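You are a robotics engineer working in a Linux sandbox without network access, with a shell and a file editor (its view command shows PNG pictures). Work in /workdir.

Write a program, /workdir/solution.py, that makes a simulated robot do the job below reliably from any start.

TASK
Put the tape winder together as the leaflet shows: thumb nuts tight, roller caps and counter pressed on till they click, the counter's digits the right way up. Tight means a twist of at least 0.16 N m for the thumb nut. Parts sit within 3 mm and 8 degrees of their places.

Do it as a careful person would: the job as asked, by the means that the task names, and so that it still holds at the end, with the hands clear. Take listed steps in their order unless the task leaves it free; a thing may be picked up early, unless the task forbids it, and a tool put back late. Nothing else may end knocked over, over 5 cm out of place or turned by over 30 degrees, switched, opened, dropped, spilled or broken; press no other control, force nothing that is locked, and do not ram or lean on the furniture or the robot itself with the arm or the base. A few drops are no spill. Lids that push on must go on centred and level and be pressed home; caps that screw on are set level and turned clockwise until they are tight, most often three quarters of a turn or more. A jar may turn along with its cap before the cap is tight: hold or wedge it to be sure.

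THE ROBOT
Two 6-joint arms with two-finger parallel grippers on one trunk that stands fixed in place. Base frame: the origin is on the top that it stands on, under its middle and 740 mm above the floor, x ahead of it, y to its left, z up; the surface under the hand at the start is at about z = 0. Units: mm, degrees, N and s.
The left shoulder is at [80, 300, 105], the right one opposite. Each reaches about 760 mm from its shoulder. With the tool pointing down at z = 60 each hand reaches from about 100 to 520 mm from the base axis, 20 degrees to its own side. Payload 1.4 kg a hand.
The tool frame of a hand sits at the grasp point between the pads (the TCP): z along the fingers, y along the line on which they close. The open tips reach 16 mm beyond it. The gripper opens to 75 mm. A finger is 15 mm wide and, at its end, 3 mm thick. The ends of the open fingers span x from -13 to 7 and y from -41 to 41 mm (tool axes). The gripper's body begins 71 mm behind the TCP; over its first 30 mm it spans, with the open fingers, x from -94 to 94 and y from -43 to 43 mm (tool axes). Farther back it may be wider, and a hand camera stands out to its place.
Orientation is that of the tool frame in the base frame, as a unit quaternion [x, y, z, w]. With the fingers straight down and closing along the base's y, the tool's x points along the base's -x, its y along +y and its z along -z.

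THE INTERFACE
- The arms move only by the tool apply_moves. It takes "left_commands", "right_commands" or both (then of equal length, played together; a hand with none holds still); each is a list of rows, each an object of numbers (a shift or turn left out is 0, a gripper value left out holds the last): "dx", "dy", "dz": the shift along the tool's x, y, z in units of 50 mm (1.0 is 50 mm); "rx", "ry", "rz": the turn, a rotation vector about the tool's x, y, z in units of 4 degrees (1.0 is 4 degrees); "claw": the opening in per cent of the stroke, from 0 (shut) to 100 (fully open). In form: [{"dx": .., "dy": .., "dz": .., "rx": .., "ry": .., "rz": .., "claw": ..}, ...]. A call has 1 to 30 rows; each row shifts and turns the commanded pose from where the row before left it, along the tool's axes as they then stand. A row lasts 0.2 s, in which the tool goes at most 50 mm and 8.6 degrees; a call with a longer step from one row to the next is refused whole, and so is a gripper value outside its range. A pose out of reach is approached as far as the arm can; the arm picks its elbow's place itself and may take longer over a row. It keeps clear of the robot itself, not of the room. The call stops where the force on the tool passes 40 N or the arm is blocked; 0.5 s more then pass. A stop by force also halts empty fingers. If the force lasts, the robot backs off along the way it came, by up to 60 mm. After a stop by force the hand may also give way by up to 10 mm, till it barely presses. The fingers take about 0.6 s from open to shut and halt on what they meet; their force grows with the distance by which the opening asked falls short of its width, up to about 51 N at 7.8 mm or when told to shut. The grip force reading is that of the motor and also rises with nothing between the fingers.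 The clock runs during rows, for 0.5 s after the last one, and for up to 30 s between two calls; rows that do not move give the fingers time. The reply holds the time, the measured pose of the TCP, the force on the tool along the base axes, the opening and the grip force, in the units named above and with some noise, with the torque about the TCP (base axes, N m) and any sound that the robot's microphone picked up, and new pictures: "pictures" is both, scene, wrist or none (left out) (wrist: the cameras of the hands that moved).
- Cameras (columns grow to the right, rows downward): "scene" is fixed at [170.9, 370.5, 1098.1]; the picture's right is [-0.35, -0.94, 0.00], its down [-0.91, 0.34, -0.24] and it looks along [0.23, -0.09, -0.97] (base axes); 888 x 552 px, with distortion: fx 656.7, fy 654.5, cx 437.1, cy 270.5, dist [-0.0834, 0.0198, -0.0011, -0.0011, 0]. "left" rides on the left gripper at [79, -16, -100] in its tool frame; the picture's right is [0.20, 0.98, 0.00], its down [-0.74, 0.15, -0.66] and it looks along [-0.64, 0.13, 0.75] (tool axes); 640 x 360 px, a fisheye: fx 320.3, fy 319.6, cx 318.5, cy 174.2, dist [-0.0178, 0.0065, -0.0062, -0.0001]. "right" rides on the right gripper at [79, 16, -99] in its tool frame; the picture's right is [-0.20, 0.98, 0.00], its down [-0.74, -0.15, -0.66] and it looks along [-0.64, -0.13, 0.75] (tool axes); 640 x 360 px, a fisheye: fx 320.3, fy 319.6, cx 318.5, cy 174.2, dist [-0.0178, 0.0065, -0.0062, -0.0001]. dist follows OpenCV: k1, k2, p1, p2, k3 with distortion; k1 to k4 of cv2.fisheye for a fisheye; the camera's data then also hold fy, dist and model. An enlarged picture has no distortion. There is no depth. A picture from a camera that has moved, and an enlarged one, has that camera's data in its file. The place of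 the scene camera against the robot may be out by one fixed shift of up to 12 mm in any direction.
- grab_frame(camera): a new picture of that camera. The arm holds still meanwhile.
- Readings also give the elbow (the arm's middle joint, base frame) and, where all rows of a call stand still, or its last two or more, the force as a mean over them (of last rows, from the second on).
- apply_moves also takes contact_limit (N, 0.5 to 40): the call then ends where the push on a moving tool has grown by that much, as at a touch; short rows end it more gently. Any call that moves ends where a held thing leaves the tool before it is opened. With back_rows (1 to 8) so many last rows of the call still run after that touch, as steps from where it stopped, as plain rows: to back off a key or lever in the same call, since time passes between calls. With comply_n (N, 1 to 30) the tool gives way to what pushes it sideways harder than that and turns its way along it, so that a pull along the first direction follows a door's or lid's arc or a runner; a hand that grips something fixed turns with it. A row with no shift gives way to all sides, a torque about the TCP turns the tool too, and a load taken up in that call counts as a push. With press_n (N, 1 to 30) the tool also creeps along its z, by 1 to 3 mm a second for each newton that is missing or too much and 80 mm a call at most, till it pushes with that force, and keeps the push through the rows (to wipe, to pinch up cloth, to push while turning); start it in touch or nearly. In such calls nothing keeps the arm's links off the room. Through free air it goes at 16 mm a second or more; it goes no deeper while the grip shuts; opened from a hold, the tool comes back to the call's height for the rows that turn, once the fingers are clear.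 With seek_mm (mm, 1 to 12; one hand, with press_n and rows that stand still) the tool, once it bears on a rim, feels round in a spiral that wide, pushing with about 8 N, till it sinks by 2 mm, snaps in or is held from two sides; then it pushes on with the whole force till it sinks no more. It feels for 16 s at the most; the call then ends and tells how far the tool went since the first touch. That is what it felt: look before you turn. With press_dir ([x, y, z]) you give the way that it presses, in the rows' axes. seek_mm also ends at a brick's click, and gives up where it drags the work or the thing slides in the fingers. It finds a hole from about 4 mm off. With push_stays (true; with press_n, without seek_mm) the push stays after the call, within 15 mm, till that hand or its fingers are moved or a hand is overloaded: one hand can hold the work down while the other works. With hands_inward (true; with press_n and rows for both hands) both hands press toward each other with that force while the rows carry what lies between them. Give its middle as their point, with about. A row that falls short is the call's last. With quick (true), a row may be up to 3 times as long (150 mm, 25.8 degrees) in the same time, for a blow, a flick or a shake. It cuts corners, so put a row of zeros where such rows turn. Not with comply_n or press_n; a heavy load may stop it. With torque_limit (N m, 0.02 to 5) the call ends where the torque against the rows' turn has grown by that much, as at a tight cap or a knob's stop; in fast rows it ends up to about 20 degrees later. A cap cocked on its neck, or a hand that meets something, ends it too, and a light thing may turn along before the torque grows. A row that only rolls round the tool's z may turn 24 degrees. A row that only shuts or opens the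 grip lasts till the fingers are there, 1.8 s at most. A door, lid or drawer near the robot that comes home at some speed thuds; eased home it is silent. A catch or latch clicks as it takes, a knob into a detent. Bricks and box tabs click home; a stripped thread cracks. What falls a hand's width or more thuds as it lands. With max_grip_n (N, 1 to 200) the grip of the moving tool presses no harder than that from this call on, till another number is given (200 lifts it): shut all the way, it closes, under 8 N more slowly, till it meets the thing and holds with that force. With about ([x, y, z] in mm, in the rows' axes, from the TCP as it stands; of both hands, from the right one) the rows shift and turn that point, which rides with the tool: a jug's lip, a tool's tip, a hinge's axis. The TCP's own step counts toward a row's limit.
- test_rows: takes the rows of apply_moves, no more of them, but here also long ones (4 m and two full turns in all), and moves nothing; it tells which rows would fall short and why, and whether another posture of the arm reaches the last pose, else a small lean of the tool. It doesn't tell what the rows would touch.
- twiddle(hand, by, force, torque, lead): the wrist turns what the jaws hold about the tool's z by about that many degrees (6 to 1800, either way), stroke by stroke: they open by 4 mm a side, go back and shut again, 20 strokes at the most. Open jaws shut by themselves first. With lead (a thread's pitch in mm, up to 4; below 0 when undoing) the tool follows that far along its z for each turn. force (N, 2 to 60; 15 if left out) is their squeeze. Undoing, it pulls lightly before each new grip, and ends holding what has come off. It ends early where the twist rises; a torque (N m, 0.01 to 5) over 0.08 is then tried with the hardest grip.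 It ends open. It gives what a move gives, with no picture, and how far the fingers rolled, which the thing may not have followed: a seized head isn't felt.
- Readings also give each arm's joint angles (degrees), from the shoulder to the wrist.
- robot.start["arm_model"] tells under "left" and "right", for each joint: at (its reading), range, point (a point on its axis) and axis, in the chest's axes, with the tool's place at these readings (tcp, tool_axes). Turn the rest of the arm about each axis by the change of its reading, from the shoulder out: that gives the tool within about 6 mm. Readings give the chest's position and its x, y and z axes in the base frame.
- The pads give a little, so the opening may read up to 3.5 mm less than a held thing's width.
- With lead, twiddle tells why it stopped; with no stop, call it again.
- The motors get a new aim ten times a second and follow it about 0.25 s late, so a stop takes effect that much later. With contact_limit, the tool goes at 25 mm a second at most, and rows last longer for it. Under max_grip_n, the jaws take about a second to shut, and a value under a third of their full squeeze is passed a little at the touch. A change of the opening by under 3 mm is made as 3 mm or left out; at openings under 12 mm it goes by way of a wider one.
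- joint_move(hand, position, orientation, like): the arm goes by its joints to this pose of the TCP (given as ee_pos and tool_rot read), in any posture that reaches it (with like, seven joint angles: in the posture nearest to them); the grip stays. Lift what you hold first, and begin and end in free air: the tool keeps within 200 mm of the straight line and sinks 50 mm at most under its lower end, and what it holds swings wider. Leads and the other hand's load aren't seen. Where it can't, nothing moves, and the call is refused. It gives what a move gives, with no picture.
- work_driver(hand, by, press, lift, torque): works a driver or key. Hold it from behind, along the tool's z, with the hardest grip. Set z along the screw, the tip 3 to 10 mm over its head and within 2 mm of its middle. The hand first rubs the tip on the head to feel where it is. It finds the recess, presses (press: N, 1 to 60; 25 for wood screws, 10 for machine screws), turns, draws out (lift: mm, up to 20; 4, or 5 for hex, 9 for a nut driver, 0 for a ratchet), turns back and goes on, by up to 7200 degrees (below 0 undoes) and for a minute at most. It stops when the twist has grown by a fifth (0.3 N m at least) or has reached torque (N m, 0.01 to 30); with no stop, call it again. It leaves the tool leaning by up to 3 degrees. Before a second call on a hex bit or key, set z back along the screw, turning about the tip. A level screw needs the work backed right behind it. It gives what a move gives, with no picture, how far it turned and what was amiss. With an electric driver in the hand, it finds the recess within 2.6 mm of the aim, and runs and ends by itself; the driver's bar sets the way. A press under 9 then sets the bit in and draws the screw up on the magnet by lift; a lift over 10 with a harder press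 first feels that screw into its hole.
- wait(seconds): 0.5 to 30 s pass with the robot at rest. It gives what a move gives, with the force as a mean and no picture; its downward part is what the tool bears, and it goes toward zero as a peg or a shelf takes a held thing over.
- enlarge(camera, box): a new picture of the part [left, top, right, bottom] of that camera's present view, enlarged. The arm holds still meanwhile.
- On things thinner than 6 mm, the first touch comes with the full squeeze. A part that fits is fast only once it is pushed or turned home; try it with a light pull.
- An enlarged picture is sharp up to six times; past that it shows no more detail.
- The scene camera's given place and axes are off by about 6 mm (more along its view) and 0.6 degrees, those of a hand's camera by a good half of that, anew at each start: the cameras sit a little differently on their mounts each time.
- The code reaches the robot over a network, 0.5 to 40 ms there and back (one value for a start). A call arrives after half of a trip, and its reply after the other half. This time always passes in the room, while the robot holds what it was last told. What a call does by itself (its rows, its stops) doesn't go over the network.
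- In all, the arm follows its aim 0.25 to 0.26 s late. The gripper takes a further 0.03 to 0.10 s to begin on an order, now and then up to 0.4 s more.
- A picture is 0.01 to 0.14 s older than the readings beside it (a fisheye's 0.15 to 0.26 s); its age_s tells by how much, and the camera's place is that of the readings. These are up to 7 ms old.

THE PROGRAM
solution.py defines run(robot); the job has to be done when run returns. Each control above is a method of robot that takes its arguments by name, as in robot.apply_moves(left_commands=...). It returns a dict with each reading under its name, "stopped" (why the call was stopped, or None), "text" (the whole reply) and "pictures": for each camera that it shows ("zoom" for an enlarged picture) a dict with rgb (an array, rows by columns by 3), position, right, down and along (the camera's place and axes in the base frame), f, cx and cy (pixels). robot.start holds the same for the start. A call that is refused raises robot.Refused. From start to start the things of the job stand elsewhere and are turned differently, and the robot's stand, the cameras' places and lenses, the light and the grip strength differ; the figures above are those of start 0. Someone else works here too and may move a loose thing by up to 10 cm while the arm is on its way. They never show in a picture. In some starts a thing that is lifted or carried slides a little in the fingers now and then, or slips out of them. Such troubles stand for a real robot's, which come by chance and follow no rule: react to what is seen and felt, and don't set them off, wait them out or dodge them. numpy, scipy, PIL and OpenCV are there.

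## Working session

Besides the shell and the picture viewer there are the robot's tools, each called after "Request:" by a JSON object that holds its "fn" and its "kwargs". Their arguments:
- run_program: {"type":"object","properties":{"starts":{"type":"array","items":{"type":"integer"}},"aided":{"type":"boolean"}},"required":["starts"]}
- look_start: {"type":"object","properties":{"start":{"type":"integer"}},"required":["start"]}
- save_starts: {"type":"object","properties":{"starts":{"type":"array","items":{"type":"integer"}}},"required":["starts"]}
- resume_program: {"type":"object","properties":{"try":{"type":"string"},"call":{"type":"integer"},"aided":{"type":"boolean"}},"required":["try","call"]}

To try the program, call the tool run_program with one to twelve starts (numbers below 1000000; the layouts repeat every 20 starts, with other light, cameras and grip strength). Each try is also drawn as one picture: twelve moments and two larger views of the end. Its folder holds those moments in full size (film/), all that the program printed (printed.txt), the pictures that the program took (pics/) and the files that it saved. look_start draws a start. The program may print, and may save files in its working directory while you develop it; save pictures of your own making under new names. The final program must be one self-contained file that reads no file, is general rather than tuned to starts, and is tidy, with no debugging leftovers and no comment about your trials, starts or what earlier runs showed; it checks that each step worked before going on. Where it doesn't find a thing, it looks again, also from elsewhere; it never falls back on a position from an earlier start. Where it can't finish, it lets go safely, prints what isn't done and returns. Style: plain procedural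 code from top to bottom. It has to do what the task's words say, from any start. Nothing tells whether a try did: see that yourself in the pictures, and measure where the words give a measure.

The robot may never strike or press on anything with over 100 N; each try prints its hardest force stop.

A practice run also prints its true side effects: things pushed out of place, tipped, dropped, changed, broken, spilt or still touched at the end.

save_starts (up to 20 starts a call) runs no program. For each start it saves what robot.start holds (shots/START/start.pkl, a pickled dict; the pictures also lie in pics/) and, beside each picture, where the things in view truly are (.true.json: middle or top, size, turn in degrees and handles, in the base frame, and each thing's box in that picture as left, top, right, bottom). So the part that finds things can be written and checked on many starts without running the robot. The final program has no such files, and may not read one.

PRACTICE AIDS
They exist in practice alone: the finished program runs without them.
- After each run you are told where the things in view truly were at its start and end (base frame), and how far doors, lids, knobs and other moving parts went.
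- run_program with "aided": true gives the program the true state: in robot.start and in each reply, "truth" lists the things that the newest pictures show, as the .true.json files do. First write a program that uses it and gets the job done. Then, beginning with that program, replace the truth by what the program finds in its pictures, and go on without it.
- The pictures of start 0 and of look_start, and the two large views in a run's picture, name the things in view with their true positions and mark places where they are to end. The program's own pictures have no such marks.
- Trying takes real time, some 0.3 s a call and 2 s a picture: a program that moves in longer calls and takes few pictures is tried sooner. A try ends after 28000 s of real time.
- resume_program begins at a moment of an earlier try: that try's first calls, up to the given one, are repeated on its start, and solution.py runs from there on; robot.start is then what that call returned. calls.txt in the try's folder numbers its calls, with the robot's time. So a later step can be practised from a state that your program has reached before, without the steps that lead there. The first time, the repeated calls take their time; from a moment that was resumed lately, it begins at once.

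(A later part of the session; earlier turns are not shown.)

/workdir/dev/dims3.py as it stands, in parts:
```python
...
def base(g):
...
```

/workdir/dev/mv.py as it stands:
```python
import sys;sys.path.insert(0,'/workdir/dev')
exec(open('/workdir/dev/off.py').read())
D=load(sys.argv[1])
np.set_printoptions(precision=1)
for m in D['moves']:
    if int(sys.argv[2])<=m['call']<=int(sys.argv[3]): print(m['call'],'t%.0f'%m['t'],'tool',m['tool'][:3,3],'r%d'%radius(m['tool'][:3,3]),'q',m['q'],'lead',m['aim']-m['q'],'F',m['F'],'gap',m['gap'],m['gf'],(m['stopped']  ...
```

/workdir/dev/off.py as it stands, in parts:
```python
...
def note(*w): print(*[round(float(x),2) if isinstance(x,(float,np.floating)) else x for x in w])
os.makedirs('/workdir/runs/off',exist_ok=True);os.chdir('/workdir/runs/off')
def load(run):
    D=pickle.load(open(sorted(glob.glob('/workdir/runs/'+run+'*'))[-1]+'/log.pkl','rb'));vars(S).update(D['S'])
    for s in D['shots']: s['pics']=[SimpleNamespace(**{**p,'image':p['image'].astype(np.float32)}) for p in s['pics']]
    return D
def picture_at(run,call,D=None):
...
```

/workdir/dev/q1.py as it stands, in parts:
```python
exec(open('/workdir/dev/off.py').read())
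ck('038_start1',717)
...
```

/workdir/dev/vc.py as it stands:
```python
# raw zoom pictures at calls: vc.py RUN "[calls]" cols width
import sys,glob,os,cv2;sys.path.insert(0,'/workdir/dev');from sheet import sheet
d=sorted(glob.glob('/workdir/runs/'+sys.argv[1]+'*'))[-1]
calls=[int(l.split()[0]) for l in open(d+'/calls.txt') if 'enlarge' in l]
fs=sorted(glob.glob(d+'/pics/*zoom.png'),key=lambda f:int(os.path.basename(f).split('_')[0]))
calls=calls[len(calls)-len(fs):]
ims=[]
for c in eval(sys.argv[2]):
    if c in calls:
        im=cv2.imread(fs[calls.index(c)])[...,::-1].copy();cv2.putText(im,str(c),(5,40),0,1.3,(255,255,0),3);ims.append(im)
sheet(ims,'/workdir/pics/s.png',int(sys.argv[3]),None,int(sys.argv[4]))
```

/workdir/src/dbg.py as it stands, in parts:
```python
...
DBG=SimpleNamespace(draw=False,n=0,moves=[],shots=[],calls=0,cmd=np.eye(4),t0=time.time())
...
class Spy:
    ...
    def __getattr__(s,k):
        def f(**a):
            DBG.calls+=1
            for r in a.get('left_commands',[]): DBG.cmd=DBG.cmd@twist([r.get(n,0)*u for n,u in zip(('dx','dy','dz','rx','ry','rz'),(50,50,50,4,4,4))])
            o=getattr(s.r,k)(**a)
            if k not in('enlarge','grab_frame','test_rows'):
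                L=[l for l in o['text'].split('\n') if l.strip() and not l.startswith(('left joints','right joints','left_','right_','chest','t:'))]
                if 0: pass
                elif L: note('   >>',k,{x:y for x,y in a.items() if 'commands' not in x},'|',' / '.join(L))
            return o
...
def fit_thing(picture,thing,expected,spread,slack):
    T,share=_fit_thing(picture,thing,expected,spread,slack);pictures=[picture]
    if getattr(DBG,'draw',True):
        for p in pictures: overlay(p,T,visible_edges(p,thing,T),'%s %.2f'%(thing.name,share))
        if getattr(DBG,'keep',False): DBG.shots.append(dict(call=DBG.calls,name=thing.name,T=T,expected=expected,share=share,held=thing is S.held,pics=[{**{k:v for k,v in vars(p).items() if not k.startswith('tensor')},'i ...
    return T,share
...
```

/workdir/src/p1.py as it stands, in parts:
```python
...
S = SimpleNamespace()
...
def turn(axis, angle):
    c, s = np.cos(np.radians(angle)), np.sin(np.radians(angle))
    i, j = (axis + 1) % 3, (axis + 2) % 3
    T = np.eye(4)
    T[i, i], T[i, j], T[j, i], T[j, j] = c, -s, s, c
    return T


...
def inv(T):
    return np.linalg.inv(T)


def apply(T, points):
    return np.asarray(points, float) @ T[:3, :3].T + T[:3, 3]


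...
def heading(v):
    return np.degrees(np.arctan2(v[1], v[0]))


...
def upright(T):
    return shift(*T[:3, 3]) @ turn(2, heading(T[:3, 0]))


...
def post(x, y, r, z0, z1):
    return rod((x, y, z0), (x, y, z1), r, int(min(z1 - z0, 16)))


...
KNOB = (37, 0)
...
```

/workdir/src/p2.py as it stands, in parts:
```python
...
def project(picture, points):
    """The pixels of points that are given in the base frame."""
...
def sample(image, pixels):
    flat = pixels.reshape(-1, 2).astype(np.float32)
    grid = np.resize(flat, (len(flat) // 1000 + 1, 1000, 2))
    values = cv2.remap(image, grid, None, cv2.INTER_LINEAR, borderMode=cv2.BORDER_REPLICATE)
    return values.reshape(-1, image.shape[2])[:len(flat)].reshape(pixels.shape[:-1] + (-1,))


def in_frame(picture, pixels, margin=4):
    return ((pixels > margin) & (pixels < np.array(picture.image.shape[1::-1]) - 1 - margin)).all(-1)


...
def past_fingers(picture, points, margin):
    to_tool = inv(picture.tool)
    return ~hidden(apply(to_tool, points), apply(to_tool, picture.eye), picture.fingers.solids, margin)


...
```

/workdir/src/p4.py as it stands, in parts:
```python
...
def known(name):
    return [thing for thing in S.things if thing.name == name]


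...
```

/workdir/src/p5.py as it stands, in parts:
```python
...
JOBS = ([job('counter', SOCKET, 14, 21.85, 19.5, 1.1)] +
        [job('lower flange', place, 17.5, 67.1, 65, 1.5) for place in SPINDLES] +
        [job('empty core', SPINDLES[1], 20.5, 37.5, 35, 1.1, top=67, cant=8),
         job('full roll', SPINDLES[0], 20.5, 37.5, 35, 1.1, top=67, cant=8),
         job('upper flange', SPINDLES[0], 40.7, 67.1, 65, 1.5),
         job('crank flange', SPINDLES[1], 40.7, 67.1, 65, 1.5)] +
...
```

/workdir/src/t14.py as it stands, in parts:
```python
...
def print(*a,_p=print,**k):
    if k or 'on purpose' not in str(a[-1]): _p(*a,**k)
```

```bash
cd /workdir; grep "=====" runs/038_start5/log.txt | sed -n 7,10p; a=$(grep "=====" runs/038_start5/log.txt | sed -n 7p | sed 's/\[\([0-9]*\)\].*/\1/'); b=$(grep "=====" runs/038_start5/log.txt | sed -n 10p | sed 's/\[\([0-9]*\)\].*/\1/'); ./LL 038_start5 $a $b 130 | grep -v "line up\|held?\|\] base \|down \[ " | head -60; grep -n ">>" runs/038_start5/log.txt | grep -v joint_move | cut -c1-200; ls runs/038_start5/film
```

```text
[478] ===== crank flange None
[528] ===== thumb nut None
[586] ===== thumb nut None
[635] ===== guide roller None
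[478] on seat upper flange [-0.38 0.06 -0.32 -0.22 -0.1 -0. ] 0.91 0.55
[478] ===== crank flange None
[478] plan crank flange ((-35.46), 16, 0) 7.52
[482] loose crank flange [295.99 -44.88 4.89] moved [-1. -0.53 -0.32] lean 0.79 0.86 0.66
[484] loose crank flange [296.24 -44.84 5.64] moved [0.25 0.04 0.76] lean 0.8 0.93 0.77
[486] grasp miss [-1.32 0.06 -1.05 0.3 -0.63 -0.12]
[487] gap 22.7 24 27.4
[489] held crank flange [ 0.02 0.17 -0.05 -0.05 -0.11 -0.57] 0.89
[489] DROP crank flange [337.53 -7.27 53.32]
[492] TROUBLE dropped on purpose
[500] plan crank flange ((-33.70), 16, 0) 7.18
[504] loose crank flange [304.05 -33.7 5.62] moved [-0.64 -0.55 0.84] lean 0.52 0.86 0.76
[506] loose crank flange [303.05 -34.4 5.67] moved [-1. -0.7 0.05] lean 0.53 0.94 0.76
[507] grasp miss [-0.43 -0.08 0.61 -0.09 -0.48 -0.08]
[508] gap 22.7 24 26.2
[510] held crank flange [ 0. 0.3 -0.16 0.04 -0.26 -0.47] 0.9
[520] lowered [ 0.26 -1.06 19.1 -2.26 -0.99 0.08] inside 24.3 [-0.9, 0.4, 0.1]
[524] down [-0.35 -0.48 0.03 -0.45 -0.15 0.13] [2.1, -0.9, 8.2]
[528] on seat crank flange [ 0.22 -0.14 -0.25 0.01 0.09 -0.26] 0.88 0.94
[528] ===== thumb nut None
[528] plan thumb nut ((-35.43), 28, 0) 10.49
[532] loose thumb nut [175.82 44.1 5.83] moved [-0.8 -0.79 0.95] lean 0.11 0.7 0.27
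[534] loose thumb nut [175.53 44.25 6.08] moved [-0.29 0.15 0.26] lean 0.12 0.78 0.28
[535] grasp miss [-1.29 0.24 -0.77 0.48 -0.62 -0.21]
[536] gap 29.1 30 17.0
[538] held thumb nut [ 0.6 -0.08 -0.23 -0.84 -0.14 -0. ] 0.76
[538] DROP thumb nut [182.85 44.85 52.73]
[541] TROUBLE dropped on purpose
[551] plan thumb nut ((-35.50), 31, 0) 11.97
[555] loose thumb nut [176.07 43.89 5.8 ] moved [-0.06 -1.22 0.27] lean 0.13 0.76 0.26
[557] loose thumb nut [175.5 43.7 6.27] moved [-0.57 -0.19 0.47] lean 0.16 0.73 0.29
[558] grasp miss [ 0.61 1.1 -0.07 0.26 -0.17 -0.39]
[559] gap 29.1 30 17.4
[561] held thumb nut [ 0.09 -0.07 -0.17 -0.78 -0.24 -0. ] 0.76
[578] held thumb nut [ 3.25 -0.29 0.75 -0.91 -11.1 -0.05] 0.93
[578] lowered [ -3.08 2.37 10.25 12.67 -5.86 139.37] inside 8.4 [-1.0, 0.2, 2.5]
[583] held thumb nut [ 0.45 0.04 -0.28 -0. -1.05 -0. ] 0.89
[583] lowered [ -0.26 0. 7.58 0.06 0.13 140.05] inside 8.4 [-0.8, 0.9, 2.0]
[586] ===== thumb nut None
[586] plan thumb nut ((-61.76), 16, 0) 0.2
[590] loose thumb nut [219.1 0.34 5.63] moved [-1.54 -0.43 0.79] lean 0.13 0.75 0.26
[592] loose thumb nut [219.86 1.15 6.49] moved [0.76 0.81 0.85] lean 0.18 0.77 0.26
[596] grasp miss [-1.86 -0.15 0.43 0.31 -0.75 0.19]
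[597] gap 28.6 30 16.3
[599] held thumb nut [ 0.68 -0.04 -0.13 -0.57 -0.52 -0. ] 0.84
[599] DROP thumb nut [222.3 0.38 51.13]
[602] TROUBLE dropped on purpose
[612] plan thumb nut ((-61.70), 16, 0) 0.19
[616] loose thumb nut [219.61 0.83 6.38] moved [-0.62 -1.58 2.33] lean 0.14 0.73 0.26
[618] loose thumb nut [219.41 1.24 6.22] moved [-0.2 0.41 -0.16] lean 0.17 0.81 0.26
[619] grasp miss [-1.05 0.65 0.51 0.15 -1.14 -0.04]
[620] gap 28.6 30 16.7
[622] held thumb nut [ 0.44 -0.04 0.04 -0.47 -0.69 -0. ] 0.85
[632] held thumb nut [-0.01 0.04 -0.09 0.16 -1.37 -0. ] 0.83
[632] lowered [ 0.01 0.02 7.73 -0.04 0.18 120.29] inside 8.4 [-2.3, 1.1, 4.4]
[635] ===== guide roller None
[635] plan guide roller ((-42.45), 16, 0) 0.27
129:[105]    >> apply_moves {} | heard: snap
460:[458]    >> apply_moves {} | stops so far: 1, the hardest at 40 N / stopped in row 2 (left hand): the force on the tool passed its limit at 40 N (the readings are from after the stop); the command
462:[459]    >> apply_moves {} | stops so far: 1, the hardest at 40 N
463:[460]    >> apply_moves {'max_grip_n': 200} | stops so far: 1, the hardest at 40 N
464:[461]    >> apply_moves {} | stops so far: 1, the hardest at 40 N
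465:[462]    >> apply_moves {} | stops so far: 1, the hardest at 40 N
470:[466]    >> apply_moves {'max_grip_n': 200} | stops so far: 1, the hardest at 40 N
471:[467]    >> apply_moves {} | stops so far: 1, the hardest at 40 N
474:[470]    >> apply_moves {} | stops so far: 1, the hardest at 40 N
476:[472]    >> apply_moves {} | stops so far: 1, the hardest at 40 N
479:[473]    >> apply_moves {'max_grip_n': 30} | stops so far: 1, the hardest at 40 N
481:[474]    >> apply_moves {} | stops so far: 1, the hardest at 40 N
483:[475]    >> apply_moves {} | stops so far: 1, the hardest at 40 N
484:[476]    >> apply_moves {'max_grip_n': 200} | stops so far: 1, the hardest at 40 N
485:[477]    >> apply_moves {} | stops so far: 1, the hardest at 40 N
490:[479]    >> apply_moves {'max_grip_n': 200} | stops so far: 1, the hardest at 40 N
491:[480]    >> apply_moves {} | stops so far: 1, the hardest at 40 N
494:[483]    >> apply_moves {} | stops so far: 1, the hardest at 40 N
496:[485]    >> apply_moves {} | stops so far: 1, the hardest at 40 N
498:[486]    >> apply_moves {} | stops so far: 1, the hardest at 40 N
501:[487]    >> apply_moves {'max_grip_n': 30} | stops so far: 1, the hardest at 40 N
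503:[488]    >> apply_moves {} | stops so far: 1, the hardest at 40 N
506:[490]    >> apply_moves {} | stops so far: 1, the hardest at 40 N
508:[492]    >> apply_moves {'max_grip_n': 20} | stops so far: 1, the hardest at 40 N
510:[493]    >> apply_moves {'max_grip_n': 30} | stops so far: 1, the hardest at 40 N
511:[494]    >> apply_moves {} | stops so far: 1, the hardest at 40 N
512:[495]    >> apply_moves {'max_grip_n': 200} | stops so far: 1, the hardest at 40 N
513:[496]    >> apply_moves {} | stops so far: 1, the hardest at 40 N
514:[497]    >> apply_moves {} | stops so far: 1, the hardest at 40 N
543:[501]    >> apply_moves {'max_grip_n': 200} | stops so far: 1, the hardest at 40 N
544:[502]    >> apply_moves {} | stops so far: 1, the hardest at 40 N
547:[505]    >> apply_moves {} | stops so far: 1, the hardest at 40 N
549:[507]    >> apply_moves {} | stops so far: 1, the hardest at 40 N
552:[508]    >> apply_moves {'max_grip_n': 30} | stops so far: 1, the hardest at 40 N
554:[509]    >> apply_moves {} | stops so far: 1, the hardest at 40 N
556:[511]    >> apply_moves {} | stops so far: 1, the hardest at 40 N
560:[514]    >> apply_moves {} | stops so far: 1, the hardest at 40 N
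564:[516]    >> apply_moves {} | stops so far: 1, the hardest at 40 N
566:[517]    >> apply_moves {} | stops so far: 1, the hardest at 40 N
568:[518]    >> apply_moves {} | stops so far: 1, the hardest at 40 N
573:[520]    >> apply_moves {} | stops so far: 1, the hardest at 40 N
575:[521]    >> apply_moves {} | stops so far: 1, the hardest at 40 N
577:[522]    >> apply_moves {} | stops so far: 1, the hardest at 40 N
579:[523]    >> apply_moves {} | stops so far: 1, the hardest at 40 N
580:[524]    >> apply_moves {} | stops so far: 1, the hardest at 40 N
582:[525]    >> apply_moves {} | stops so far: 1, the hardest at 40 N
583:[526]    >> apply_moves {'max_grip_n': 200} | stops so far: 1, the hardest at 40 N
584:[527]    >> apply_moves {} | stops so far: 1, the hardest at 40 N
589:[529]    >> apply_moves {'max_grip_n': 200} | stops so far: 1, the hardest at 40 N
590:[530]    >> apply_moves {} | stops so far: 1, the hardest at 40 N
593:[533]    >> apply_moves {} | stops so far: 1, the hardest at 40 N
595:[535]    >> apply_moves {} | stops so far: 1, the hardest at 40 N
598:[536]    >> apply_moves {'max_grip_n': 20} | stops so far: 1, the hardest at 40 N
600:[537]    >> apply_moves {} | stops so far: 1, the hardest at 40 N
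603:[539]    >> apply_moves {} | stops so far: 1, the hardest at 40 N
605:[541]    >> apply_moves {'max_grip_n': 20} | stops so far: 1, the hardest at 40 N
607:[542]    >> apply_moves {'max_grip_n': 20} | stops so far: 1, the hardest at 40 N
608:[543]    >> apply_moves {} | stops so far: 1, the hardest at 40 N
609:[544]    >> apply_moves {'max_grip_n': 200} | stops so far: 1, the hardest at 40 N
610:[545]    >> apply_moves {} | stops so far: 1, the hardest at 40 N
611:[546]    >> apply_moves {} | stops so far: 1, the hardest at 40 N
649:[552]    >> apply_moves {'max_grip_n': 200} | stops so far: 1, the hardest at 40 N
650:[553]    >> apply_moves {} | stops so far: 1, the hardest at 40 N
653:[556]    >> apply_moves {} | stops so far: 1, the hardest at 40 N
655:[558]    >> apply_moves {} | stops so far: 1, the hardest at 40 N
658:[559]    >> apply_moves {'max_grip_n': 20} | stops so far: 1, the hardest at 40 N
660:[560]    >> apply_moves {} | stops so far: 1, the hardest at 40 N
662:[562]    >> apply_moves {} | stops so far: 1, the hardest at 40 N
666:[565]    >> apply_moves {} | stops so far: 1, the hardest at 40 N
670:[567]    >> apply_moves {} | stops so far: 1, the hardest at 40 N
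672:[568]    >> apply_moves {} | stops so far: 1, the hardest at 40 N
674:[569]    >> apply_moves {} | stops so far: 1, the hardest at 40 N
676:[570]    >> apply_moves {} | stops so far: 1, the hardest at 40 N
681:[572]    >> apply_moves {} | stops so far: 1, the hardest at 40 N
683:[573]    >> apply_moves {} | stops so far: 1, the hardest at 40 N
685:[574]    >> apply_moves {} | stops so far: 1, the hardest at 40 N
690:[576]    >> apply_moves {} | stops so far: 1, the hardest at 40 N
695:[579]    >> apply_moves {} | stops so far: 1, the hardest at 40 N
699:[581]    >> apply_moves {} | stops so far: 1, the hardest at 40 N
704:[584]    >> apply_moves {} | stops so far: 1, the hardest at 40 N
705:[585]    >> apply_moves {'max_grip_n': 200} | stops so far: 1, the hardest at 40 N
706:[586]    >> apply_moves {} | stops so far: 1, the hardest at 40 N
709:[587]    >> apply_moves {'max_grip_n': 200} | stops so far: 1, the hardest at 40 N
710:[588]    >> apply_moves {} | stops so far: 1, the hardest at 40 N
713:[591]    >> apply_moves {} | stops so far: 1, the hardest at 40 N
715:[593]    >> apply_moves {} | stops so far: 1, the hardest at 40 N
717:[594]    >> apply_moves {} | stops so far: 1, the hardest at 40 N
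719:[595]    >> apply_moves {} | stops so far: 1, the hardest at 40 N
721:[596]    >> apply_moves {} | stops so far: 1, the hardest at 40 N
724:[597]    >> apply_moves {'max_grip_n': 20} | stops so far: 1, the hardest at 40 N
726:[598]    >> apply_moves {} | stops so far: 1, the hardest at 40 N
729:[600]    >> apply_moves {} | stops so far: 1, the hardest at 40 N
731:[602]    >> apply_moves {'max_grip_n': 20} | stops so far: 1, the hardest at 40 N
733:[603]    >> apply_moves {'max_grip_n': 20} | stops so far: 1, the hardest at 40 N
734:[604]    >> apply_moves {} | stops so far: 1, the hardest at 40 N
735:[605]    >> apply_moves {'max_grip_n': 200} | stops so far: 1, the hardest at 40 N
736:[606]    >> apply_moves {} | stops so far: 1, the hardest at 40 N
737:[607]    >> apply_moves {} | stops so far: 1, the hardest at 40 N
774:[613]    >> apply_moves {'max_grip_n': 200} | stops so far: 1, the hardest at 40 N
775:[614]    >> apply_moves {} | stops so far: 1, the hardest at 40 N
778:[617]    >> apply_moves {} | stops so far: 1, the hardest at 40 N
780:[619]    >> apply_moves {} | stops so far: 1, the hardest at 40 N
783:[620]    >> apply_moves {'max_grip_n': 20} | stops so far: 1, the hardest at 40 N
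785:[621]    >> apply_moves {} | stops so far: 1, the hardest at 40 N
787:[623]    >> apply_moves {} | stops so far: 1, the hardest at 40 N
791:[626]    >> apply_moves {} | stops so far: 1, the hardest at 40 N
795:[628]    >> apply_moves {} | stops so far: 1, the hardest at 40 N
800:[630]    >> apply_moves {} | stops so far: 1, the hardest at 40 N
805:[633]    >> apply_moves {} | stops so far: 1, the hardest at 40 N
806:[634]    >> apply_moves {'max_grip_n': 200} | stops so far: 1, the hardest at 40 N
807:[635]    >> apply_moves {} | stops so far: 1, the hardest at 40 N
810:[636]    >> apply_moves {'max_grip_n': 200} | stops so far: 1, the hardest at 40 N
811:[637]    >> apply_moves {} | stops so far: 1, the hardest at 40 N
814:[640]    >> apply_moves {} | stops so far: 1, the hardest at 40 N
816:[642]    >> apply_moves {} | stops so far: 1, the hardest at 40 N
819:[643]    >> apply_moves {'max_grip_n': 20} | stops so far: 1, the hardest at 40 N
821:[644]    >> apply_moves {} | stops so far: 1, the hardest at 40 N
824:[646]    >> apply_moves {} | stops so far: 1, the hardest at 40 N
826:[648]    >> apply_moves {'max_grip_n': 20} | stops so far: 1, the hardest at 40 N
828:[649]    >> apply_moves {'max_grip_n': 20} | stops so far: 1, the hardest at 40 N
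829:[650]    >> apply_moves {} | stops so far: 1, the hardest at 40 N
830:[651]    >> apply_moves {'max_grip_n': 200} | stops so far: 1, the hardest at 40 N
831:[652]    >> apply_moves {} | stops so far: 1, the hardest at 40 N
832:[653]    >> apply_moves {} | stops so far: 1, the hardest at 40 N
845:[657]    >> apply_moves {'max_grip_n': 200} | stops so far: 1, the hardest at 40 N
846:[658]    >> apply_moves {} | stops so far: 1, the hardest at 40 N
849:[661]    >> apply_moves {} | stops so far: 1, the hardest at 40 N
851:[663]    >> apply_moves {} | stops so far: 1, the hardest at 40 N
854:[664]    >> apply_moves {'max_grip_n': 20} | stops so far: 1, the hardest at 40 N
856:[665]    >> apply_moves {} | stops so far: 1, the hardest at 40 N
858:[667]    >> apply_moves {} | stops so far: 1, the hardest at 40 N
862:[670]    >> apply_moves {} | stops so far: 1, the hardest at 40 N
866:[672]    >> apply_moves {} | stops so far: 1, the hardest at 40 N
868:[673]    >> apply_moves {} | stops so far: 1, the hardest at 40 N
870:[674]    >> apply_moves {} | stops so far: 1, the hardest at 40 N
872:[675]    >> apply_moves {} | stops so far: 1, the hardest at 40 N
877:[677]    >> apply_moves {} | stops so far: 1, the hardest at 40 N
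879:[678]    >> apply_moves {} | stops so far: 1, the hardest at 40 N
881:[679]    >> apply_moves {} | stops so far: 1, the hardest at 40 N
883:[680]    >> apply_moves {} | stops so far: 1, the hardest at 40 N
884:[681]    >> apply_moves {'max_grip_n': 200} | stops so far: 1, the hardest at 40 N
885:[682]    >> apply_moves {} | stops so far: 1, the hardest at 40 N
890:[684]    >> apply_moves {'max_grip_n': 200} | stops so far: 1, the hardest at 40 N
891:[685]    >> apply_moves {} | stops so far: 1, the hardest at 40 N
894:[688]    >> apply_moves {} | stops so far: 1, the hardest at 40 N
896:[690]    >> apply_moves {} | stops so far: 1, the hardest at 40 N
898:[691]    >> apply_moves {} | stops so far: 1, the hardest at 40 N
901:[692]    >> apply_moves {'max_grip_n': 20} | stops so far: 1, the hardest at 40 N
903:[693]    >> apply_moves {} | stops so far: 1, the hardest at 40 N
906:[695]    >> apply_moves {} | stops so far: 1, the hardest at 40 N
908:[697]    >> apply_moves {'max_grip_n': 20} | stops so far: 1, the hardest at 40 N
910:[698]    >> apply_moves {'max_grip_n': 20} | stops so far: 1, the hardest at 40 N
911:[699]    >> apply_moves {} | stops so far: 1, the hardest at 40 N
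912:[700]    >> apply_moves {'max_grip_n': 200} | stops so far: 1, the hardest at 40 N
913:[701]    >> apply_moves {} | stops so far: 1, the hardest at 40 N
914:[702]    >> apply_moves {} | stops so far: 1, the hardest at 40 N
< truncated lines 218-242 >
...so far: 1, the hardest at 40 N
986:[745]    >> apply_moves {'max_grip_n': 200} | stops so far: 1, the hardest at 40 N
987:[746]    >> apply_moves {} | stops so far: 1, the hardest at 40 N
988:[747]    >> apply_moves {} | stops so far: 1, the hardest at 40 N
1019:[753]    >> apply_moves {'max_grip_n': 200} | stops so far: 1, the hardest at 40 N
1020:[754]    >> apply_moves {} | stops so far: 1, the hardest at 40 N
1023:[757]    >> apply_moves {} | stops so far: 1, the hardest at 40 N
1025:[759]    >> apply_moves {} | stops so far: 1, the hardest at 40 N
1027:[760]    >> apply_moves {} | stops so far: 1, the hardest at 40 N
1029:[761]    >> apply_moves {} | stops so far: 1, the hardest at 40 N
1031:[762]    >> apply_moves {} | stops so far: 1, the hardest at 40 N
1034:[764]    >> apply_moves {} | stops so far: 1, the hardest at 40 N
1036:[765]    >> apply_moves {} | stops so far: 1, the hardest at 40 N
1038:[766]    >> apply_moves {} | stops so far: 1, the hardest at 40 N
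1040:[767]    >> apply_moves {} | stops so far: 1, the hardest at 40 N
1043:[769]    >> apply_moves {} | stops so far: 1, the hardest at 40 N
1045:[770]    >> apply_moves {} | stops so far: 1, the hardest at 40 N
1047:[771]    >> apply_moves {} | stops so far: 1, the hardest at 40 N
1049:[772]    >> apply_moves {} | stops so far: 1, the hardest at 40 N
1052:[773]    >> apply_moves {'max_grip_n': 20} | stops so far: 1, the hardest at 40 N
1054:[774]    >> apply_moves {'max_grip_n': 200} | stops so far: 1, the hardest at 40 N
1056:[775]    >> apply_moves {} | stops so far: 1, the hardest at 40 N
1057:[776]    >> apply_moves {} | stops so far: 1, the hardest at 40 N
1059:[777]    >> apply_moves {'max_grip_n': 200} | stops so far: 1, the hardest at 40 N
1060:[778]    >> apply_moves {} | stops so far: 1, the hardest at 40 N
1063:[781]    >> apply_moves {} | stops so far: 1, the hardest at 40 N
1064:[782]    >> apply_moves {} | stops so far: 1, the hardest at 40 N
1087:[787]    >> apply_moves {} | stops so far: 1, the hardest at 40 N
1088:[788]    >> apply_moves {} | stops so far: 1, the hardest at 40 N
1090:[789]    >> apply_moves {'max_grip_n': 200} | stops so far: 1, the hardest at 40 N
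1091:[790]    >> apply_moves {} | stops so far: 1, the hardest at 40 N
1094:[793]    >> apply_moves {} | stops so far: 1, the hardest at 40 N
1096:[795]    >> apply_moves {} | stops so far: 1, the hardest at 40 N
1098:[796]    >> apply_moves {} | stops so far: 1, the hardest at 40 N
1100:[797]    >> apply_moves {} | stops so far: 1, the hardest at 40 N
1102:[798]    >> apply_moves {} | stops so far: 1, the hardest at 40 N
1105:[800]    >> apply_moves {} | stops so far: 1, the hardest at 40 N
1107:[801]    >> apply_moves {} | stops so far: 1, the hardest at 40 N
1109:[802]    >> apply_moves {} | stops so far: 1, the hardest at 40 N
1111:[803]    >> apply_moves {} | stops so far: 1, the hardest at 40 N
1114:[805]    >> apply_moves {} | stops so far: 1, the hardest at 40 N
1116:[806]    >> apply_moves {} | stops so far: 1, the hardest at 40 N
1118:[807]    >> apply_moves {} | stops so far: 1, the hardest at 40 N
1120:[808]    >> apply_moves {} | stops so far: 1, the hardest at 40 N
1123:[809]    >> apply_moves {'max_grip_n': 20} | stops so far: 1, the hardest at 40 N
1125:[810]    >> apply_moves {} | stops so far: 1, the hardest at 40 N
1128:[812]    >> apply_moves {} | stops so far: 1, the hardest at 40 N
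1129:[813]    >> apply_moves {} | stops so far: 1, the hardest at 40 N
1131:[815]    >> apply_moves {} | stops so far: 1, the hardest at 40 N
1132:[816]    >> apply_moves {} | stops so far: 1, the hardest at 40 N
1133:[817]    >> apply_moves {} | stops so far: 1, the hardest at 40 N
1134:[818]    >> apply_moves {'max_grip_n': 200} | stops so far: 1, the hardest at 40 N
1135:[819]    >> apply_moves {} | stops so far: 1, the hardest at 40 N
1136:[820]    >> apply_moves {} | stops so far: 1, the hardest at 40 N
1167:[826]    >> apply_moves {'max_grip_n': 200} | stops so far: 1, the hardest at 40 N
1168:[827]    >> apply_moves {} | stops so far: 1, the hardest at 40 N
1171:[830]    >> apply_moves {} | stops so far: 1, the hardest at 40 N
1173:[832]    >> apply_moves {} | stops so far: 1, the hardest at 40 N
1175:[833]    >> apply_moves {} | stops so far: 1, the hardest at 40 N
1177:[834]    >> apply_moves {} | stops so far: 1, the hardest at 40 N
1180:[835]    >> apply_moves {'max_grip_n': 20} | stops so far: 1, the hardest at 40 N
1182:[836]    >> apply_moves {} | stops so far: 1, the hardest at 40 N
1185:[838]    >> apply_moves {} | stops so far: 1, the hardest at 40 N
1186:[839]    >> apply_moves {} | stops so far: 1, the hardest at 40 N
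1188:[841]    >> apply_moves {} | stops so far: 1, the hardest at 40 N
1189:[842]    >> apply_moves {} | stops so far: 1, the hardest at 40 N
1190:[843]    >> apply_moves {} | stops so far: 1, the hardest at 40 N
1191:[844]    >> apply_moves {'max_grip_n': 200} | stops so far: 1, the hardest at 40 N
1192:[845]    >> apply_moves {} | stops so far: 1, the hardest at 40 N
1193:[846]    >> apply_moves {} | stops so far: 1, the hardest at 40 N
1216:[851]    >> apply_moves {'max_grip_n': 200} | stops so far: 1, the hardest at 40 N
1217:[852]    >> apply_moves {} | stops so far: 1, the hardest at 40 N
1220:[855]    >> apply_moves {} | stops so far: 1, the hardest at 40 N
1222:[857]    >> apply_moves {} | stops so far: 1, the hardest at 40 N
1224:[858]    >> apply_moves {} | stops so far: 1, the hardest at 40 N
1227:[859]    >> apply_moves {'max_grip_n': 20} | stops so far: 1, the hardest at 40 N
1229:[860]    >> apply_moves {} | stops so far: 1, the hardest at 40 N
1231:[862]    >> apply_moves {} | stops so far: 1, the hardest at 40 N
1235:[865]    >> apply_moves {} | stops so far: 1, the hardest at 40 N
1239:[867]    >> apply_moves {} | stops so far: 1, the hardest at 40 N
1244:[869]    >> apply_moves {} | stops so far: 1, the hardest at 40 N
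1246:[870]    >> apply_moves {} | stops so far: 1, the hardest at 40 N
1248:[871]    >> apply_moves {} | stops so far: 1, the hardest at 40 N
1250:[872]    >> apply_moves {} | stops so far: 1, the hardest at 40 N
1251:[873]    >> apply_moves {'max_grip_n': 200} | stops so far: 1, the hardest at 40 N
1252:[874]    >> apply_moves {} | stops so far: 1, the hardest at 40 N
1257:[876]    >> apply_moves {'max_grip_n': 200} | stops so far: 1, the hardest at 40 N
1258:[877]    >> apply_moves {} | stops so far: 1, the hardest at 40 N
1261:[880]    >> apply_moves {} | stops so far: 1, the hardest at 40 N
1262:[881]    >> apply_moves {} | stops so far: 1, the hardest at 40 N
1277:[885]    >> apply_moves {} | stops so far: 1, the hardest at 40 N
1278:[886]    >> apply_moves {} | stops so far: 1, the hardest at 40 N
1280:[887]    >> apply_moves {'max_grip_n': 200} | stops so far: 1, the hardest at 40 N
1281:[888]    >> apply_moves {} | stops so far: 1, the hardest at 40 N
1284:[891]    >> apply_moves {} | stops so far: 1, the hardest at 40 N
1285:[892]    >> apply_moves {} | stops so far: 1, the hardest at 40 N
1300:[896]    >> apply_moves {} | stops so far: 1, the hardest at 40 N
1301:[897]    >> apply_moves {} | stops so far: 1, the hardest at 40 N
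1303:[898]    >> apply_moves {'max_grip_n': 200} | stops so far: 1, the hardest at 40 N
1304:[899]    >> apply_moves {} | stops so far: 1, the hardest at 40 N
1307:[902]    >> apply_moves {} | stops so far: 1, the hardest at 40 N
1309:[904]    >> apply_moves {} | stops so far: 1, the hardest at 40 N
1312:[905]    >> apply_moves {'max_grip_n': 35} | stops so far: 1, the hardest at 40 N
1314:[906]    >> apply_moves {} | stops so far: 1, the hardest at 40 N
1317:[908]    >> apply_moves {} | stops so far: 1, the hardest at 40 N
1319:[910]    >> apply_moves {'max_grip_n': 20} | stops so far: 1, the hardest at 40 N
1321:[911]    >> apply_moves {'max_grip_n': 35} | stops so far: 1, the hardest at 40 N
1322:[912]    >> apply_moves {} | stops so far: 1, the hardest at 40 N
1323:[913]    >> apply_moves {'max_grip_n': 200} | stops so far: 1, the hardest at 40 N
1324:[914]    >> apply_moves {} | stops so far: 1, the hardest at 40 N
1325:[915]    >> apply_moves {} | stops so far: 1, the hardest at 40 N
1360:[921]    >> apply_moves {'max_grip_n': 200} | stops so far: 1, the hardest at 40 N
1361:[922]    >> apply_moves {} | stops so far: 1, the hardest at 40 N
1364:[925]    >> apply_moves {} | stops so far: 1, the hardest at 40 N
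1367:[927]    >> apply_moves {'max_grip_n': 35} | stops so far: 1, the hardest at 40 N
1369:[928]    >> apply_moves {} | stops so far: 1, the hardest at 40 N
1371:[930]    >> apply_moves {} | stops so far: 1, the hardest at 40 N
1375:[933]    >> apply_moves {} | stops so far: 1, the hardest at 40 N
1379:[935]    >> apply_moves {} | stops so far: 1, the hardest at 40 N
1381:[936]    >> apply_moves {} | stops so far: 1, the hardest at 40 N
1383:[937]    >> apply_moves {} | stops so far: 1, the hardest at 40 N
1388:[939]    >> apply_moves {} | stops so far: 1, the hardest at 40 N
1390:[940]    >> apply_moves {} | stops so far: 1, the hardest at 40 N
1391:[941]    >> apply_moves {'max_grip_n': 200} | stops so far: 1, the hardest at 40 N
1392:[942]    >> apply_moves {} | stops so far: 1, the hardest at 40 N
1394:[943]    >> apply_moves {} | stops so far: 1, the hardest at 40 N
1396:[944]    >> apply_moves {} | stops so far: 1, the hardest at 40 N
1398:[945]    >> apply_moves {} | heard: snap / stops so far: 1, the hardest at 40 N
1400:[946]    >> apply_moves {} | stops so far: 1, the hardest at 40 N
1401:[947]    >> apply_moves {'max_grip_n': 200} | stops so far: 1, the hardest at 40 N
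1402:[948]    >> apply_moves {} | stops so far: 1, the hardest at 40 N
1407:[950]    >> apply_moves {'max_grip_n': 200} | stops so far: 1, the hardest at 40 N
1408:[951]    >> apply_moves {} | stops so far: 1, the hardest at 40 N
1411:[954]    >> apply_moves {} | stops so far: 1, the hardest at 40 N
1413:[956]    >> apply_moves {} | stops so far: 1, the hardest at 40 N
1416:[957]    >> apply_moves {'max_grip_n': 35} | stops so far: 1, the hardest at 40 N
1418:[958]    >> apply_moves {} | stops so far: 1, the hardest at 40 N
1421:[960]    >> apply_moves {} | stops so far: 1, the hardest at 40 N
1423:[962]    >> apply_moves {'max_grip_n': 20} | stops so far: 1, the hardest at 40 N
1425:[963]    >> apply_moves {'max_grip_n': 35} | stops so far: 1, the hardest at 40 N
1426:[964]    >> apply_moves {} | stops so far: 1, the hardest at 40 N
1427:[965]    >> apply_moves {'max_grip_n': 200} | stops so far: 1, the hardest at 40 N
1428:[966]    >> apply_moves {} | stops so far: 1, the hardest at 40 N
1429:[967]    >> apply_moves {} | stops so far: 1, the hardest at 40 N
1444:[971]    >> apply_moves {'max_grip_n': 200} | stops so far: 1, the hardest at 40 N
1445:[972]    >> apply_moves {} | stops so far: 1, the hardest at 40 N
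1448:[975]    >> apply_moves {} | stops so far: 1, the hardest at 40 N
1450:[977]    >> apply_moves {} | stops so far: 1, the hardest at 40 N
1453:[978]    >> apply_moves {'max_grip_n': 35} | stops so far: 1, the hardest at 40 N
1455:[979]    >> apply_moves {} | stops so far: 1, the hardest at 40 N
1457:[981]    >> apply_moves {} | stops so far: 1, the hardest at 40 N
1461:[984]    >> apply_moves {} | stops so far: 1, the hardest at 40 N
1465:[986]    >> apply_moves {} | stops so far: 1, the hardest at 40 N
1470:[988]    >> apply_moves {} | stops so far: 1, the hardest at 40 N
1472:[989]    >> apply_moves {} | stops so far: 1, the hardest at 40 N
1473:[990]    >> apply_moves {'max_grip_n': 200} | stops so far: 1, the hardest at 40 N
1474:[991]    >> apply_moves {} | stops so far: 1, the hardest at 40 N
1476:[992]    >> apply_moves {} | stops so far: 1, the hardest at 40 N
1478:[993]    >> apply_moves {} | stops so far: 1, the hardest at 40 N
1480:[994]    >> apply_moves {} | stops so far: 1, the hardest at 40 N
1482:[995]    >> apply_moves {} | heard: snap / stops so far: 1, the hardest at 40 N
1484:[996]    >> apply_moves {} | stops so far: 1, the hardest at 40 N
1485:[997]    >> apply_moves {'max_grip_n': 200} | stops so far: 1, the hardest at 40 N
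1486:[998]    >> apply_moves {} | stops so far: 1, the hardest at 40 N
1491:[1000]    >> apply_moves {'max_grip_n': 200} | stops so far: 1, the hardest at 40 N
1492:[1001]    >> apply_moves {} | stops so far: 1, the hardest at 40 N
1495:[1004]    >> apply_moves {} | stops so far: 1, the hardest at 40 N
1497:[1006]    >> apply_moves {} | stops so far: 1, the hardest at 40 N
1500:[1007]    >> apply_moves {'max_grip_n': 35} | stops so far: 1, the hardest at 40 N
1502:[1008]    >> apply_moves {} | stops so far: 1, the hardest at 40 N
1505:[1010]    >> apply_moves {} | stops so far: 1, the hardest at 40 N
1507:[1012]    >> apply_moves {'max_grip_n': 20} | stops so far: 1, the hardest at 40 N
1509:[1013]    >> apply_moves {'max_grip_n': 35} | stops so far: 1, the hardest at 40 N
1510:[1014]    >> apply_moves {} | stops so far: 1, the hardest at 40 N
1511:[1015]    >> apply_moves {'max_grip_n': 200} | stops so far: 1, the hardest at 40 N
1512:[1016]    >> apply_moves {} | stops so far: 1, the hardest at 40 N
1513:[1017]    >> apply_moves {} | stops so far: 1, the hardest at 40 N
1528:[1021]    >> apply_moves {'max_grip_n': 200} | stops so far: 1, the hardest at 40 N
1529:[1022]    >> apply_moves {} | stops so far: 1, the hardest at 40 N
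1532:[1025]    >> apply_moves {} | stops so far: 1, the hardest at 40 N
1534:[1027]    >> apply_moves {} | stops so far: 1, the hardest at 40 N
1537:[1028]    >> apply_moves {'max_grip_n': 35} | stops so far: 1, the hardest at 40 N
1539:[1029]    >> apply_moves {} | stops so far: 1, the hardest at 40 N
1541:[1031]    >> apply_moves {} | stops so far: 1, the hardest at 40 N
1545:[1034]    >> apply_moves {} | stops so far: 1, the hardest at 40 N
1549:[1036]    >> apply_moves {} | stops so far: 1, the hardest at 40 N
1554:[1038]    >> apply_moves {} | stops so far: 1, the hardest at 40 N
1556:[1039]    >> apply_moves {} | stops so far: 1, the hardest at 40 N
1557:[1040]    >> apply_moves {'max_grip_n': 200} | stops so far: 1, the hardest at 40 N
1558:[1041]    >> apply_moves {} | stops so far: 1, the hardest at 40 N
1560:[1042]    >> apply_moves {} | stops so far: 1, the hardest at 40 N
1562:[1043]    >> apply_moves {} | stops so far: 1, the hardest at 40 N
1564:[1044]    >> apply_moves {} | stops so far: 1, the hardest at 40 N
1566:[1045]    >> apply_moves {} | heard: snap / stops so far: 1, the hardest at 40 N
1568:[1046]    >> apply_moves {} | stops so far: 1, the hardest at 40 N
1569:[1047]    >> apply_moves {'max_grip_n': 200} | stops so far: 1, the hardest at 40 N
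1570:[1048]    >> apply_moves {} | stops so far: 1, the hardest at 40 N
1573:[1050]    >> apply_moves {} | stops so far: 1, the hardest at 40 N
00_0s.png
01_42s.png
02_124s.png
03_202s.png
04_283s.png
05_397s.png
06_615s.png
07_848s.png
08_1051s.png
09_1233s.png
10_1520s.png
11_1714s.png
```

```bash
cd /workdir; sed -i "s/'right_','chest','t:'))\]/'right_','chest','t:','stops so far'))]/" src/dbg.py; grep -c "stops so far" src/dbg.py; ./LL 038_start5 446 478 130 | grep -v "held?\|\] base " | head -16; python3 dev/mv.py 038_start5 456 459 | cut -c1-170; python3 dev/mv.py 038_start5 562 583 | cut -c1-150|head -16; python3 dev/vc.py 038_start5 "[457,463,564,571,577,582]" 3 450
```

```text
1
[448] line up [ 1.19 8.13 -1.56] askew 0.25
[452] line up [-0.5 7.24 -0.27] askew 0.44
[453] lowered [ 1.68 0.02 20.09 -1.93 0.97 139.44] inside 24.3 [-2.9, -0.2, -0.5]
[454] down [ 1.54 -0.28 16.86 0.68 -0.18 139.55] [3.0, -0.1, 10.1]
[455] down [ 1.04 -0.73 16.78 1.14 -0.42 139.44] [2.1, 0.3, 10.1]
[457] down [ 0.09 -0.5 0.01 -0.31 0.14 139.46] [1.1, -0.3, 4.7]
[458] TROUBLE stopped in row 2 (left hand): the force on the tool passed its limit at 40 N (the readings are from after the stop);
[465] on seat upper flange [-0.35 0.09 -0.44 -0.23 -0.14 -0. ] 0.92 0.56
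[465] plan upper flange ((4.22), 16, 0) 7.09
[469] loose upper flange [527.46 334.95 38.58] moved [0.29 0.42 0.77] lean 0.18 0.85 0.59
[471] loose upper flange [527.32 334.43 37.85] moved [-0.14 -0.52 -0.73] lean 0.23 0.9 0.57
[472] grasp miss [ 1.07 0.5 1.08 -0.11 0.18 -0.1 ]
[473] gap 22.7 24 27.0
[474] down [ -0.66 -0.18 -0.5 0.18 -0.01 138.66] [-2.9, -0.5, 1.5]
[478] on seat upper flange [-0.38 0.06 -0.32 -0.22 -0.1 -0. ] 0.91 0.55
[478] ===== crank flange None
456 t762 tool [521.4 334.5  69.3] r462 q [-4.2 39.1 64.  62.9 91.4  2.2] lead [ 0.1  0.3 -0.1  1.4 -0.   0.1] F [0.8, 0.8, -0.3] gap 23.0 26.0 
457 t764 tool [521.6 334.2  60.6] r462 q [-4.2 40.2 64.  62.7 91.4  2.3] lead [ 0.   0.7  1.6 -0.7 -0.1  0. ] F [1.1, -0.3, 4.7] gap 23.0 25.9 
458 t765 tool [522.2 332.5  60.8] r463 q [-3.9 39.9 64.5 62.1 91.4  2.4] lead [-0.2  0.3 -0.5  0.5  0.  -0.1] F [2.6, -0.2, 0.9] gap 22.7 28.5 stopped in row 2 (left hand
459 t766 tool [522.1 333.4  60.4] r463 q [-4.  40.  64.5 62.1 91.4  2.3] lead [ 0.1 -0.  -0.   0.  -0.   0.1] F [-1.0, 0.5, -0.2] gap 22.7 28.6 
562 t944 tool [517.9 335.  102.3] r459 q [-3.7 23.9 83.  45.4 92.9  2.3] lead [-0.2  0.7 -0.6  0.3 -0.3 -0.4] F [-4.0, -0.6, -1.5] gap 29.1 16.5 
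563 t945 tool [518.  335.  102.4] r459 q [-3.7 23.9 82.9 45.4 92.9  2.3] lead [-0.2  0.7 -0.5  0.3 -0.3 -0.4] F [-3.7, -0.3, -2.1] gap 29.1 17.2 
565 t947 tool [517.9 333.9  93.9] r459 q [-3.5 24.1 84.7 43.6 93.3  2.4] lead [ 0.6 -0.4  0.6 -0.8  0.7  0.4] F [1.2, 0.3, 0.7] gap 29.1 16.5 
567 t950 tool [520.5 332.7  94.7] r461 q [-3.3 23.9 84.9 42.7 93.3  2.3] lead [ 0.4  0.1 -0.3  1.   0.   0. ] F [0.8, 0.8, 0.7] gap 29.1 16.6 
568 t952 tool [519.1 332.4  93.9] r460 q [-3.3 24.  84.9 43.1 93.3  2.4] lead [-0.  -0.1  0.1  0.5  0.  -0.1] F [0.0, -0.4, 0.8] gap 29.1 16.5 
569 t955 tool [520.4 332.7  94.3] r461 q [-3.3 24.  84.9 42.8 93.3  2.4] lead [ 0.3 -0.   0.   0.8 -0.   0. ] F [1.9, 0.3, 0.5] gap 29.1 16.6 
570 t957 tool [518.  332.7  93.2] r459 q [-3.3 24.  84.9 43.3 93.3  2.4] lead [ 0.  -0.  -0.   0.3  0.   0. ] F [-1.0, 0.5, -0.9] gap 29.1 16.5 
572 t960 tool [520.3 334.   93.4] r461 q [-3.5 24.  85.1 42.6 93.3  2.4] lead [ 0.1  0.  -0.2  0.8 -0.  -0. ] F [-0.9, 0.3, -0.6] gap 29.1 16.7 
573 t962 tool [519.  332.8  92.3] r460 q [-3.3 24.  85.3 42.7 93.3  2.4] lead [ 0.3  0.  -0.2  0.7 -0.  -0. ] F [0.5, 0.7, -0.9] gap 29.1 16.6 
574 t965 tool [519.4 332.5  92.3] r460 q [-3.3 23.9 85.5 42.4 93.3  2.4] lead [-0.   0.1 -0.2  0.8 -0.  -0. ] F [0.8, 0.3, 0.1] gap 29.1 16.7 
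576 t967 tool [520.2 333.9  87. ] r461 q [-3.4 24.7 85.4 42.2 93.5  2.4] lead [ 0.1  1.6  0.1  0.2 -0.2  0. ] F [-1.0, 0.2, 2.5] gap 28.6 16.2 
579 t972 tool [520.  332.2  96.2] r461 q [-3.  35.2 64.8 62.9 94.1  2.5] lead [ 0.3  1.2 -1.4  1.2  0.5  0.4] F [-4.5, -0.7, -1.4] gap 28.6 16.4 
581 t974 tool [520.3 332.1  86.7] r461 q [-2.9 36.7 64.2 63.3 94.2  2.6] lead [-0.   1.3  0.6 -0.4 -0.1 -0.1] F [-0.8, 0.9, 2.0] gap 28.6 15.9 
```

View /workdir/pics/s.png

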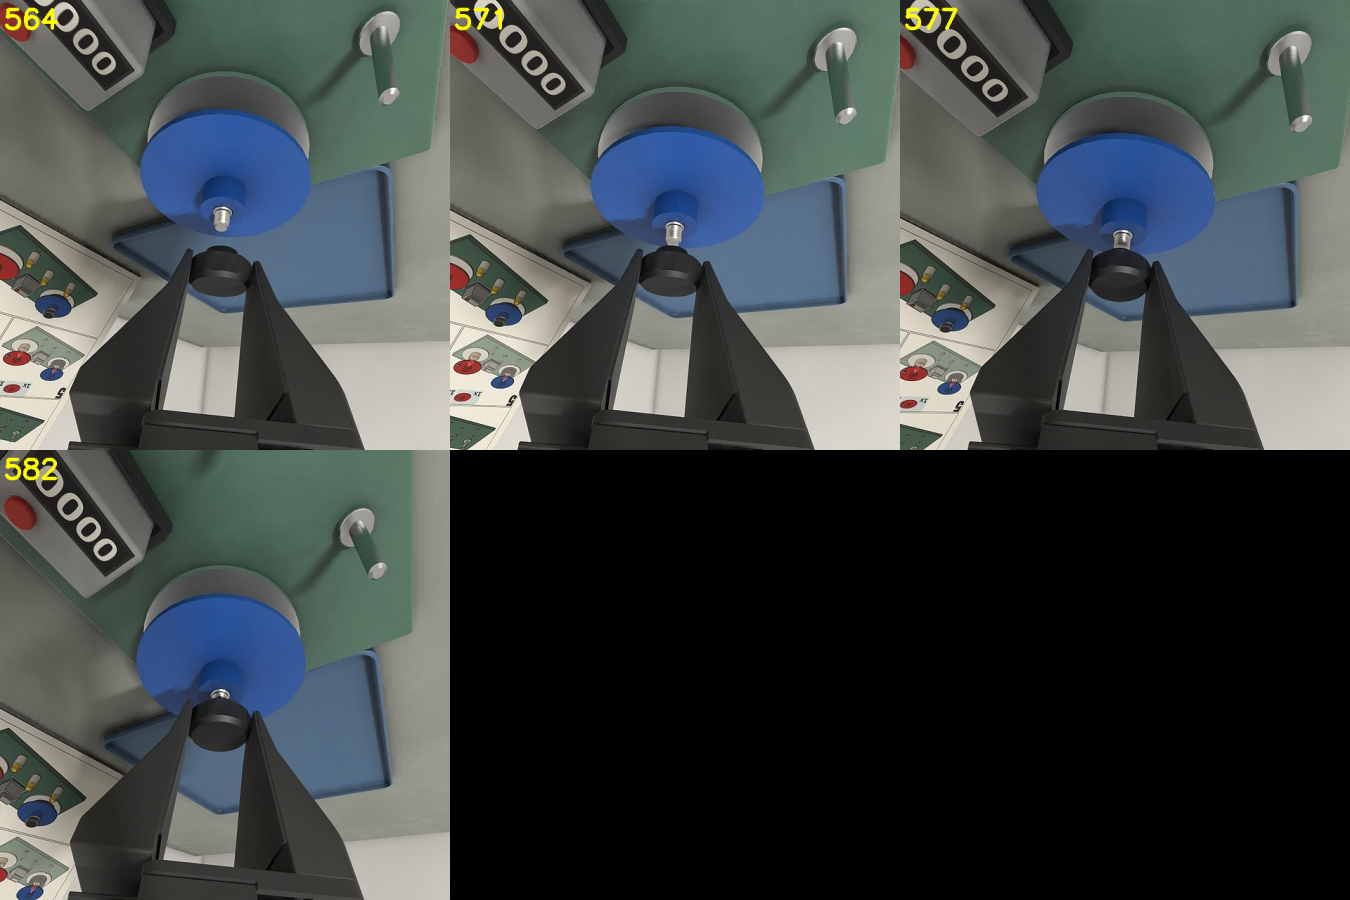

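```bash
cd /workdir; cat > dev/q2.py <<'E'
exec(open('/workdir/dev/off.py').read())
run=sys.argv[1];DBG.draw=False
D=load(run);S.held=None
d=sorted(glob.glob('/workdir/runs/'+run+'*'))[-1]
calls=sorted({int(l[1:l.index(']')]) for l in open(d+'/log.txt') if '] base [' in l})
crank=known('crank flange')[0];last=-99;out=[]
for c in calls:
    if c<int(sys.argv[2]) or c<last+int(sys.argv[3]): continue
    p=picture_at(run,c,D)
    T,sh=fit_thing(p,S.base,upright(S.base.pose),(3,3,1.5,.3,.3,1),3)
    seat=T@JOBS[6].seat
    px=project(p,apply(seat,[(37,0,10)]))
    if not in_frame(p,px,30).all() or not past_fingers(p,apply(seat,[(37,0,10)]),3).all(): continue
    last=c
    knob=post(*KNOB,0,4,16)[:,:3]
    y=min(range(-40,41),key=lambda y: sample(p.image,project(p,apply(seat@turn(2,y),knob))).mean())
    P,s2=fit_thing(p,crank,seat@turn(2,y),(.7,.7,1,1,1,6),2)
    out.append('%d:%d/%.1f(%.2f)'%(c,y,heading((inv(seat)@P)[:3,0]),s2))
print(*out)
E
python3 dev/q2.py 038_start5 528 3 | tail -3; grep -E "=====|DROP|TROUBLE" runs/038_start5/log.txt | awk '{n=substr($1,2)+0} n>600' | cut -c1-70 | head -30
```

```text
528:-10/-10.6(0.68) 625:-8/-7.9(0.61) 629:-7/-8.0(0.64) 864:2/5.1(0.76) 868:2/4.5(0.77) 875:2/4.5(0.77) 1033:1/3.9(0.82) 1037:1/4.2(0.77) 1049:4/4.7(0.78)
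[602] TROUBLE dropped on purpose
[635] ===== guide roller None
[645] DROP guide roller [328.4   99.52  59.58]
[648] TROUBLE dropped on purpose
[683] ===== guide roller None
[694] DROP guide roller [303.21  64.49  57.3 ]
[697] TROUBLE dropped on purpose
[729] ===== guide roller None
[739] DROP guide roller [353.78 131.7   51.08]
[742] TROUBLE dropped on purpose
[774] TROUBLE the fingers did not close on the guide roller
[786] TROUBLE the guide roller was not where it had been
[875] ===== roller cap None
[884] TROUBLE the roller cap was not where it had been
[895] TROUBLE the roller cap was not where it had been
[907] DROP roller cap [335.23 164.47  50.45]
[910] TROUBLE dropped on purpose
[949] ===== roller cap None
[959] DROP roller cap [247.54  79.15  46.91]
[962] TROUBLE dropped on purpose
[999] ===== roller cap None
[1009] DROP roller cap [325.79 156.04  53.88]
[1012] TROUBLE dropped on purpose
```

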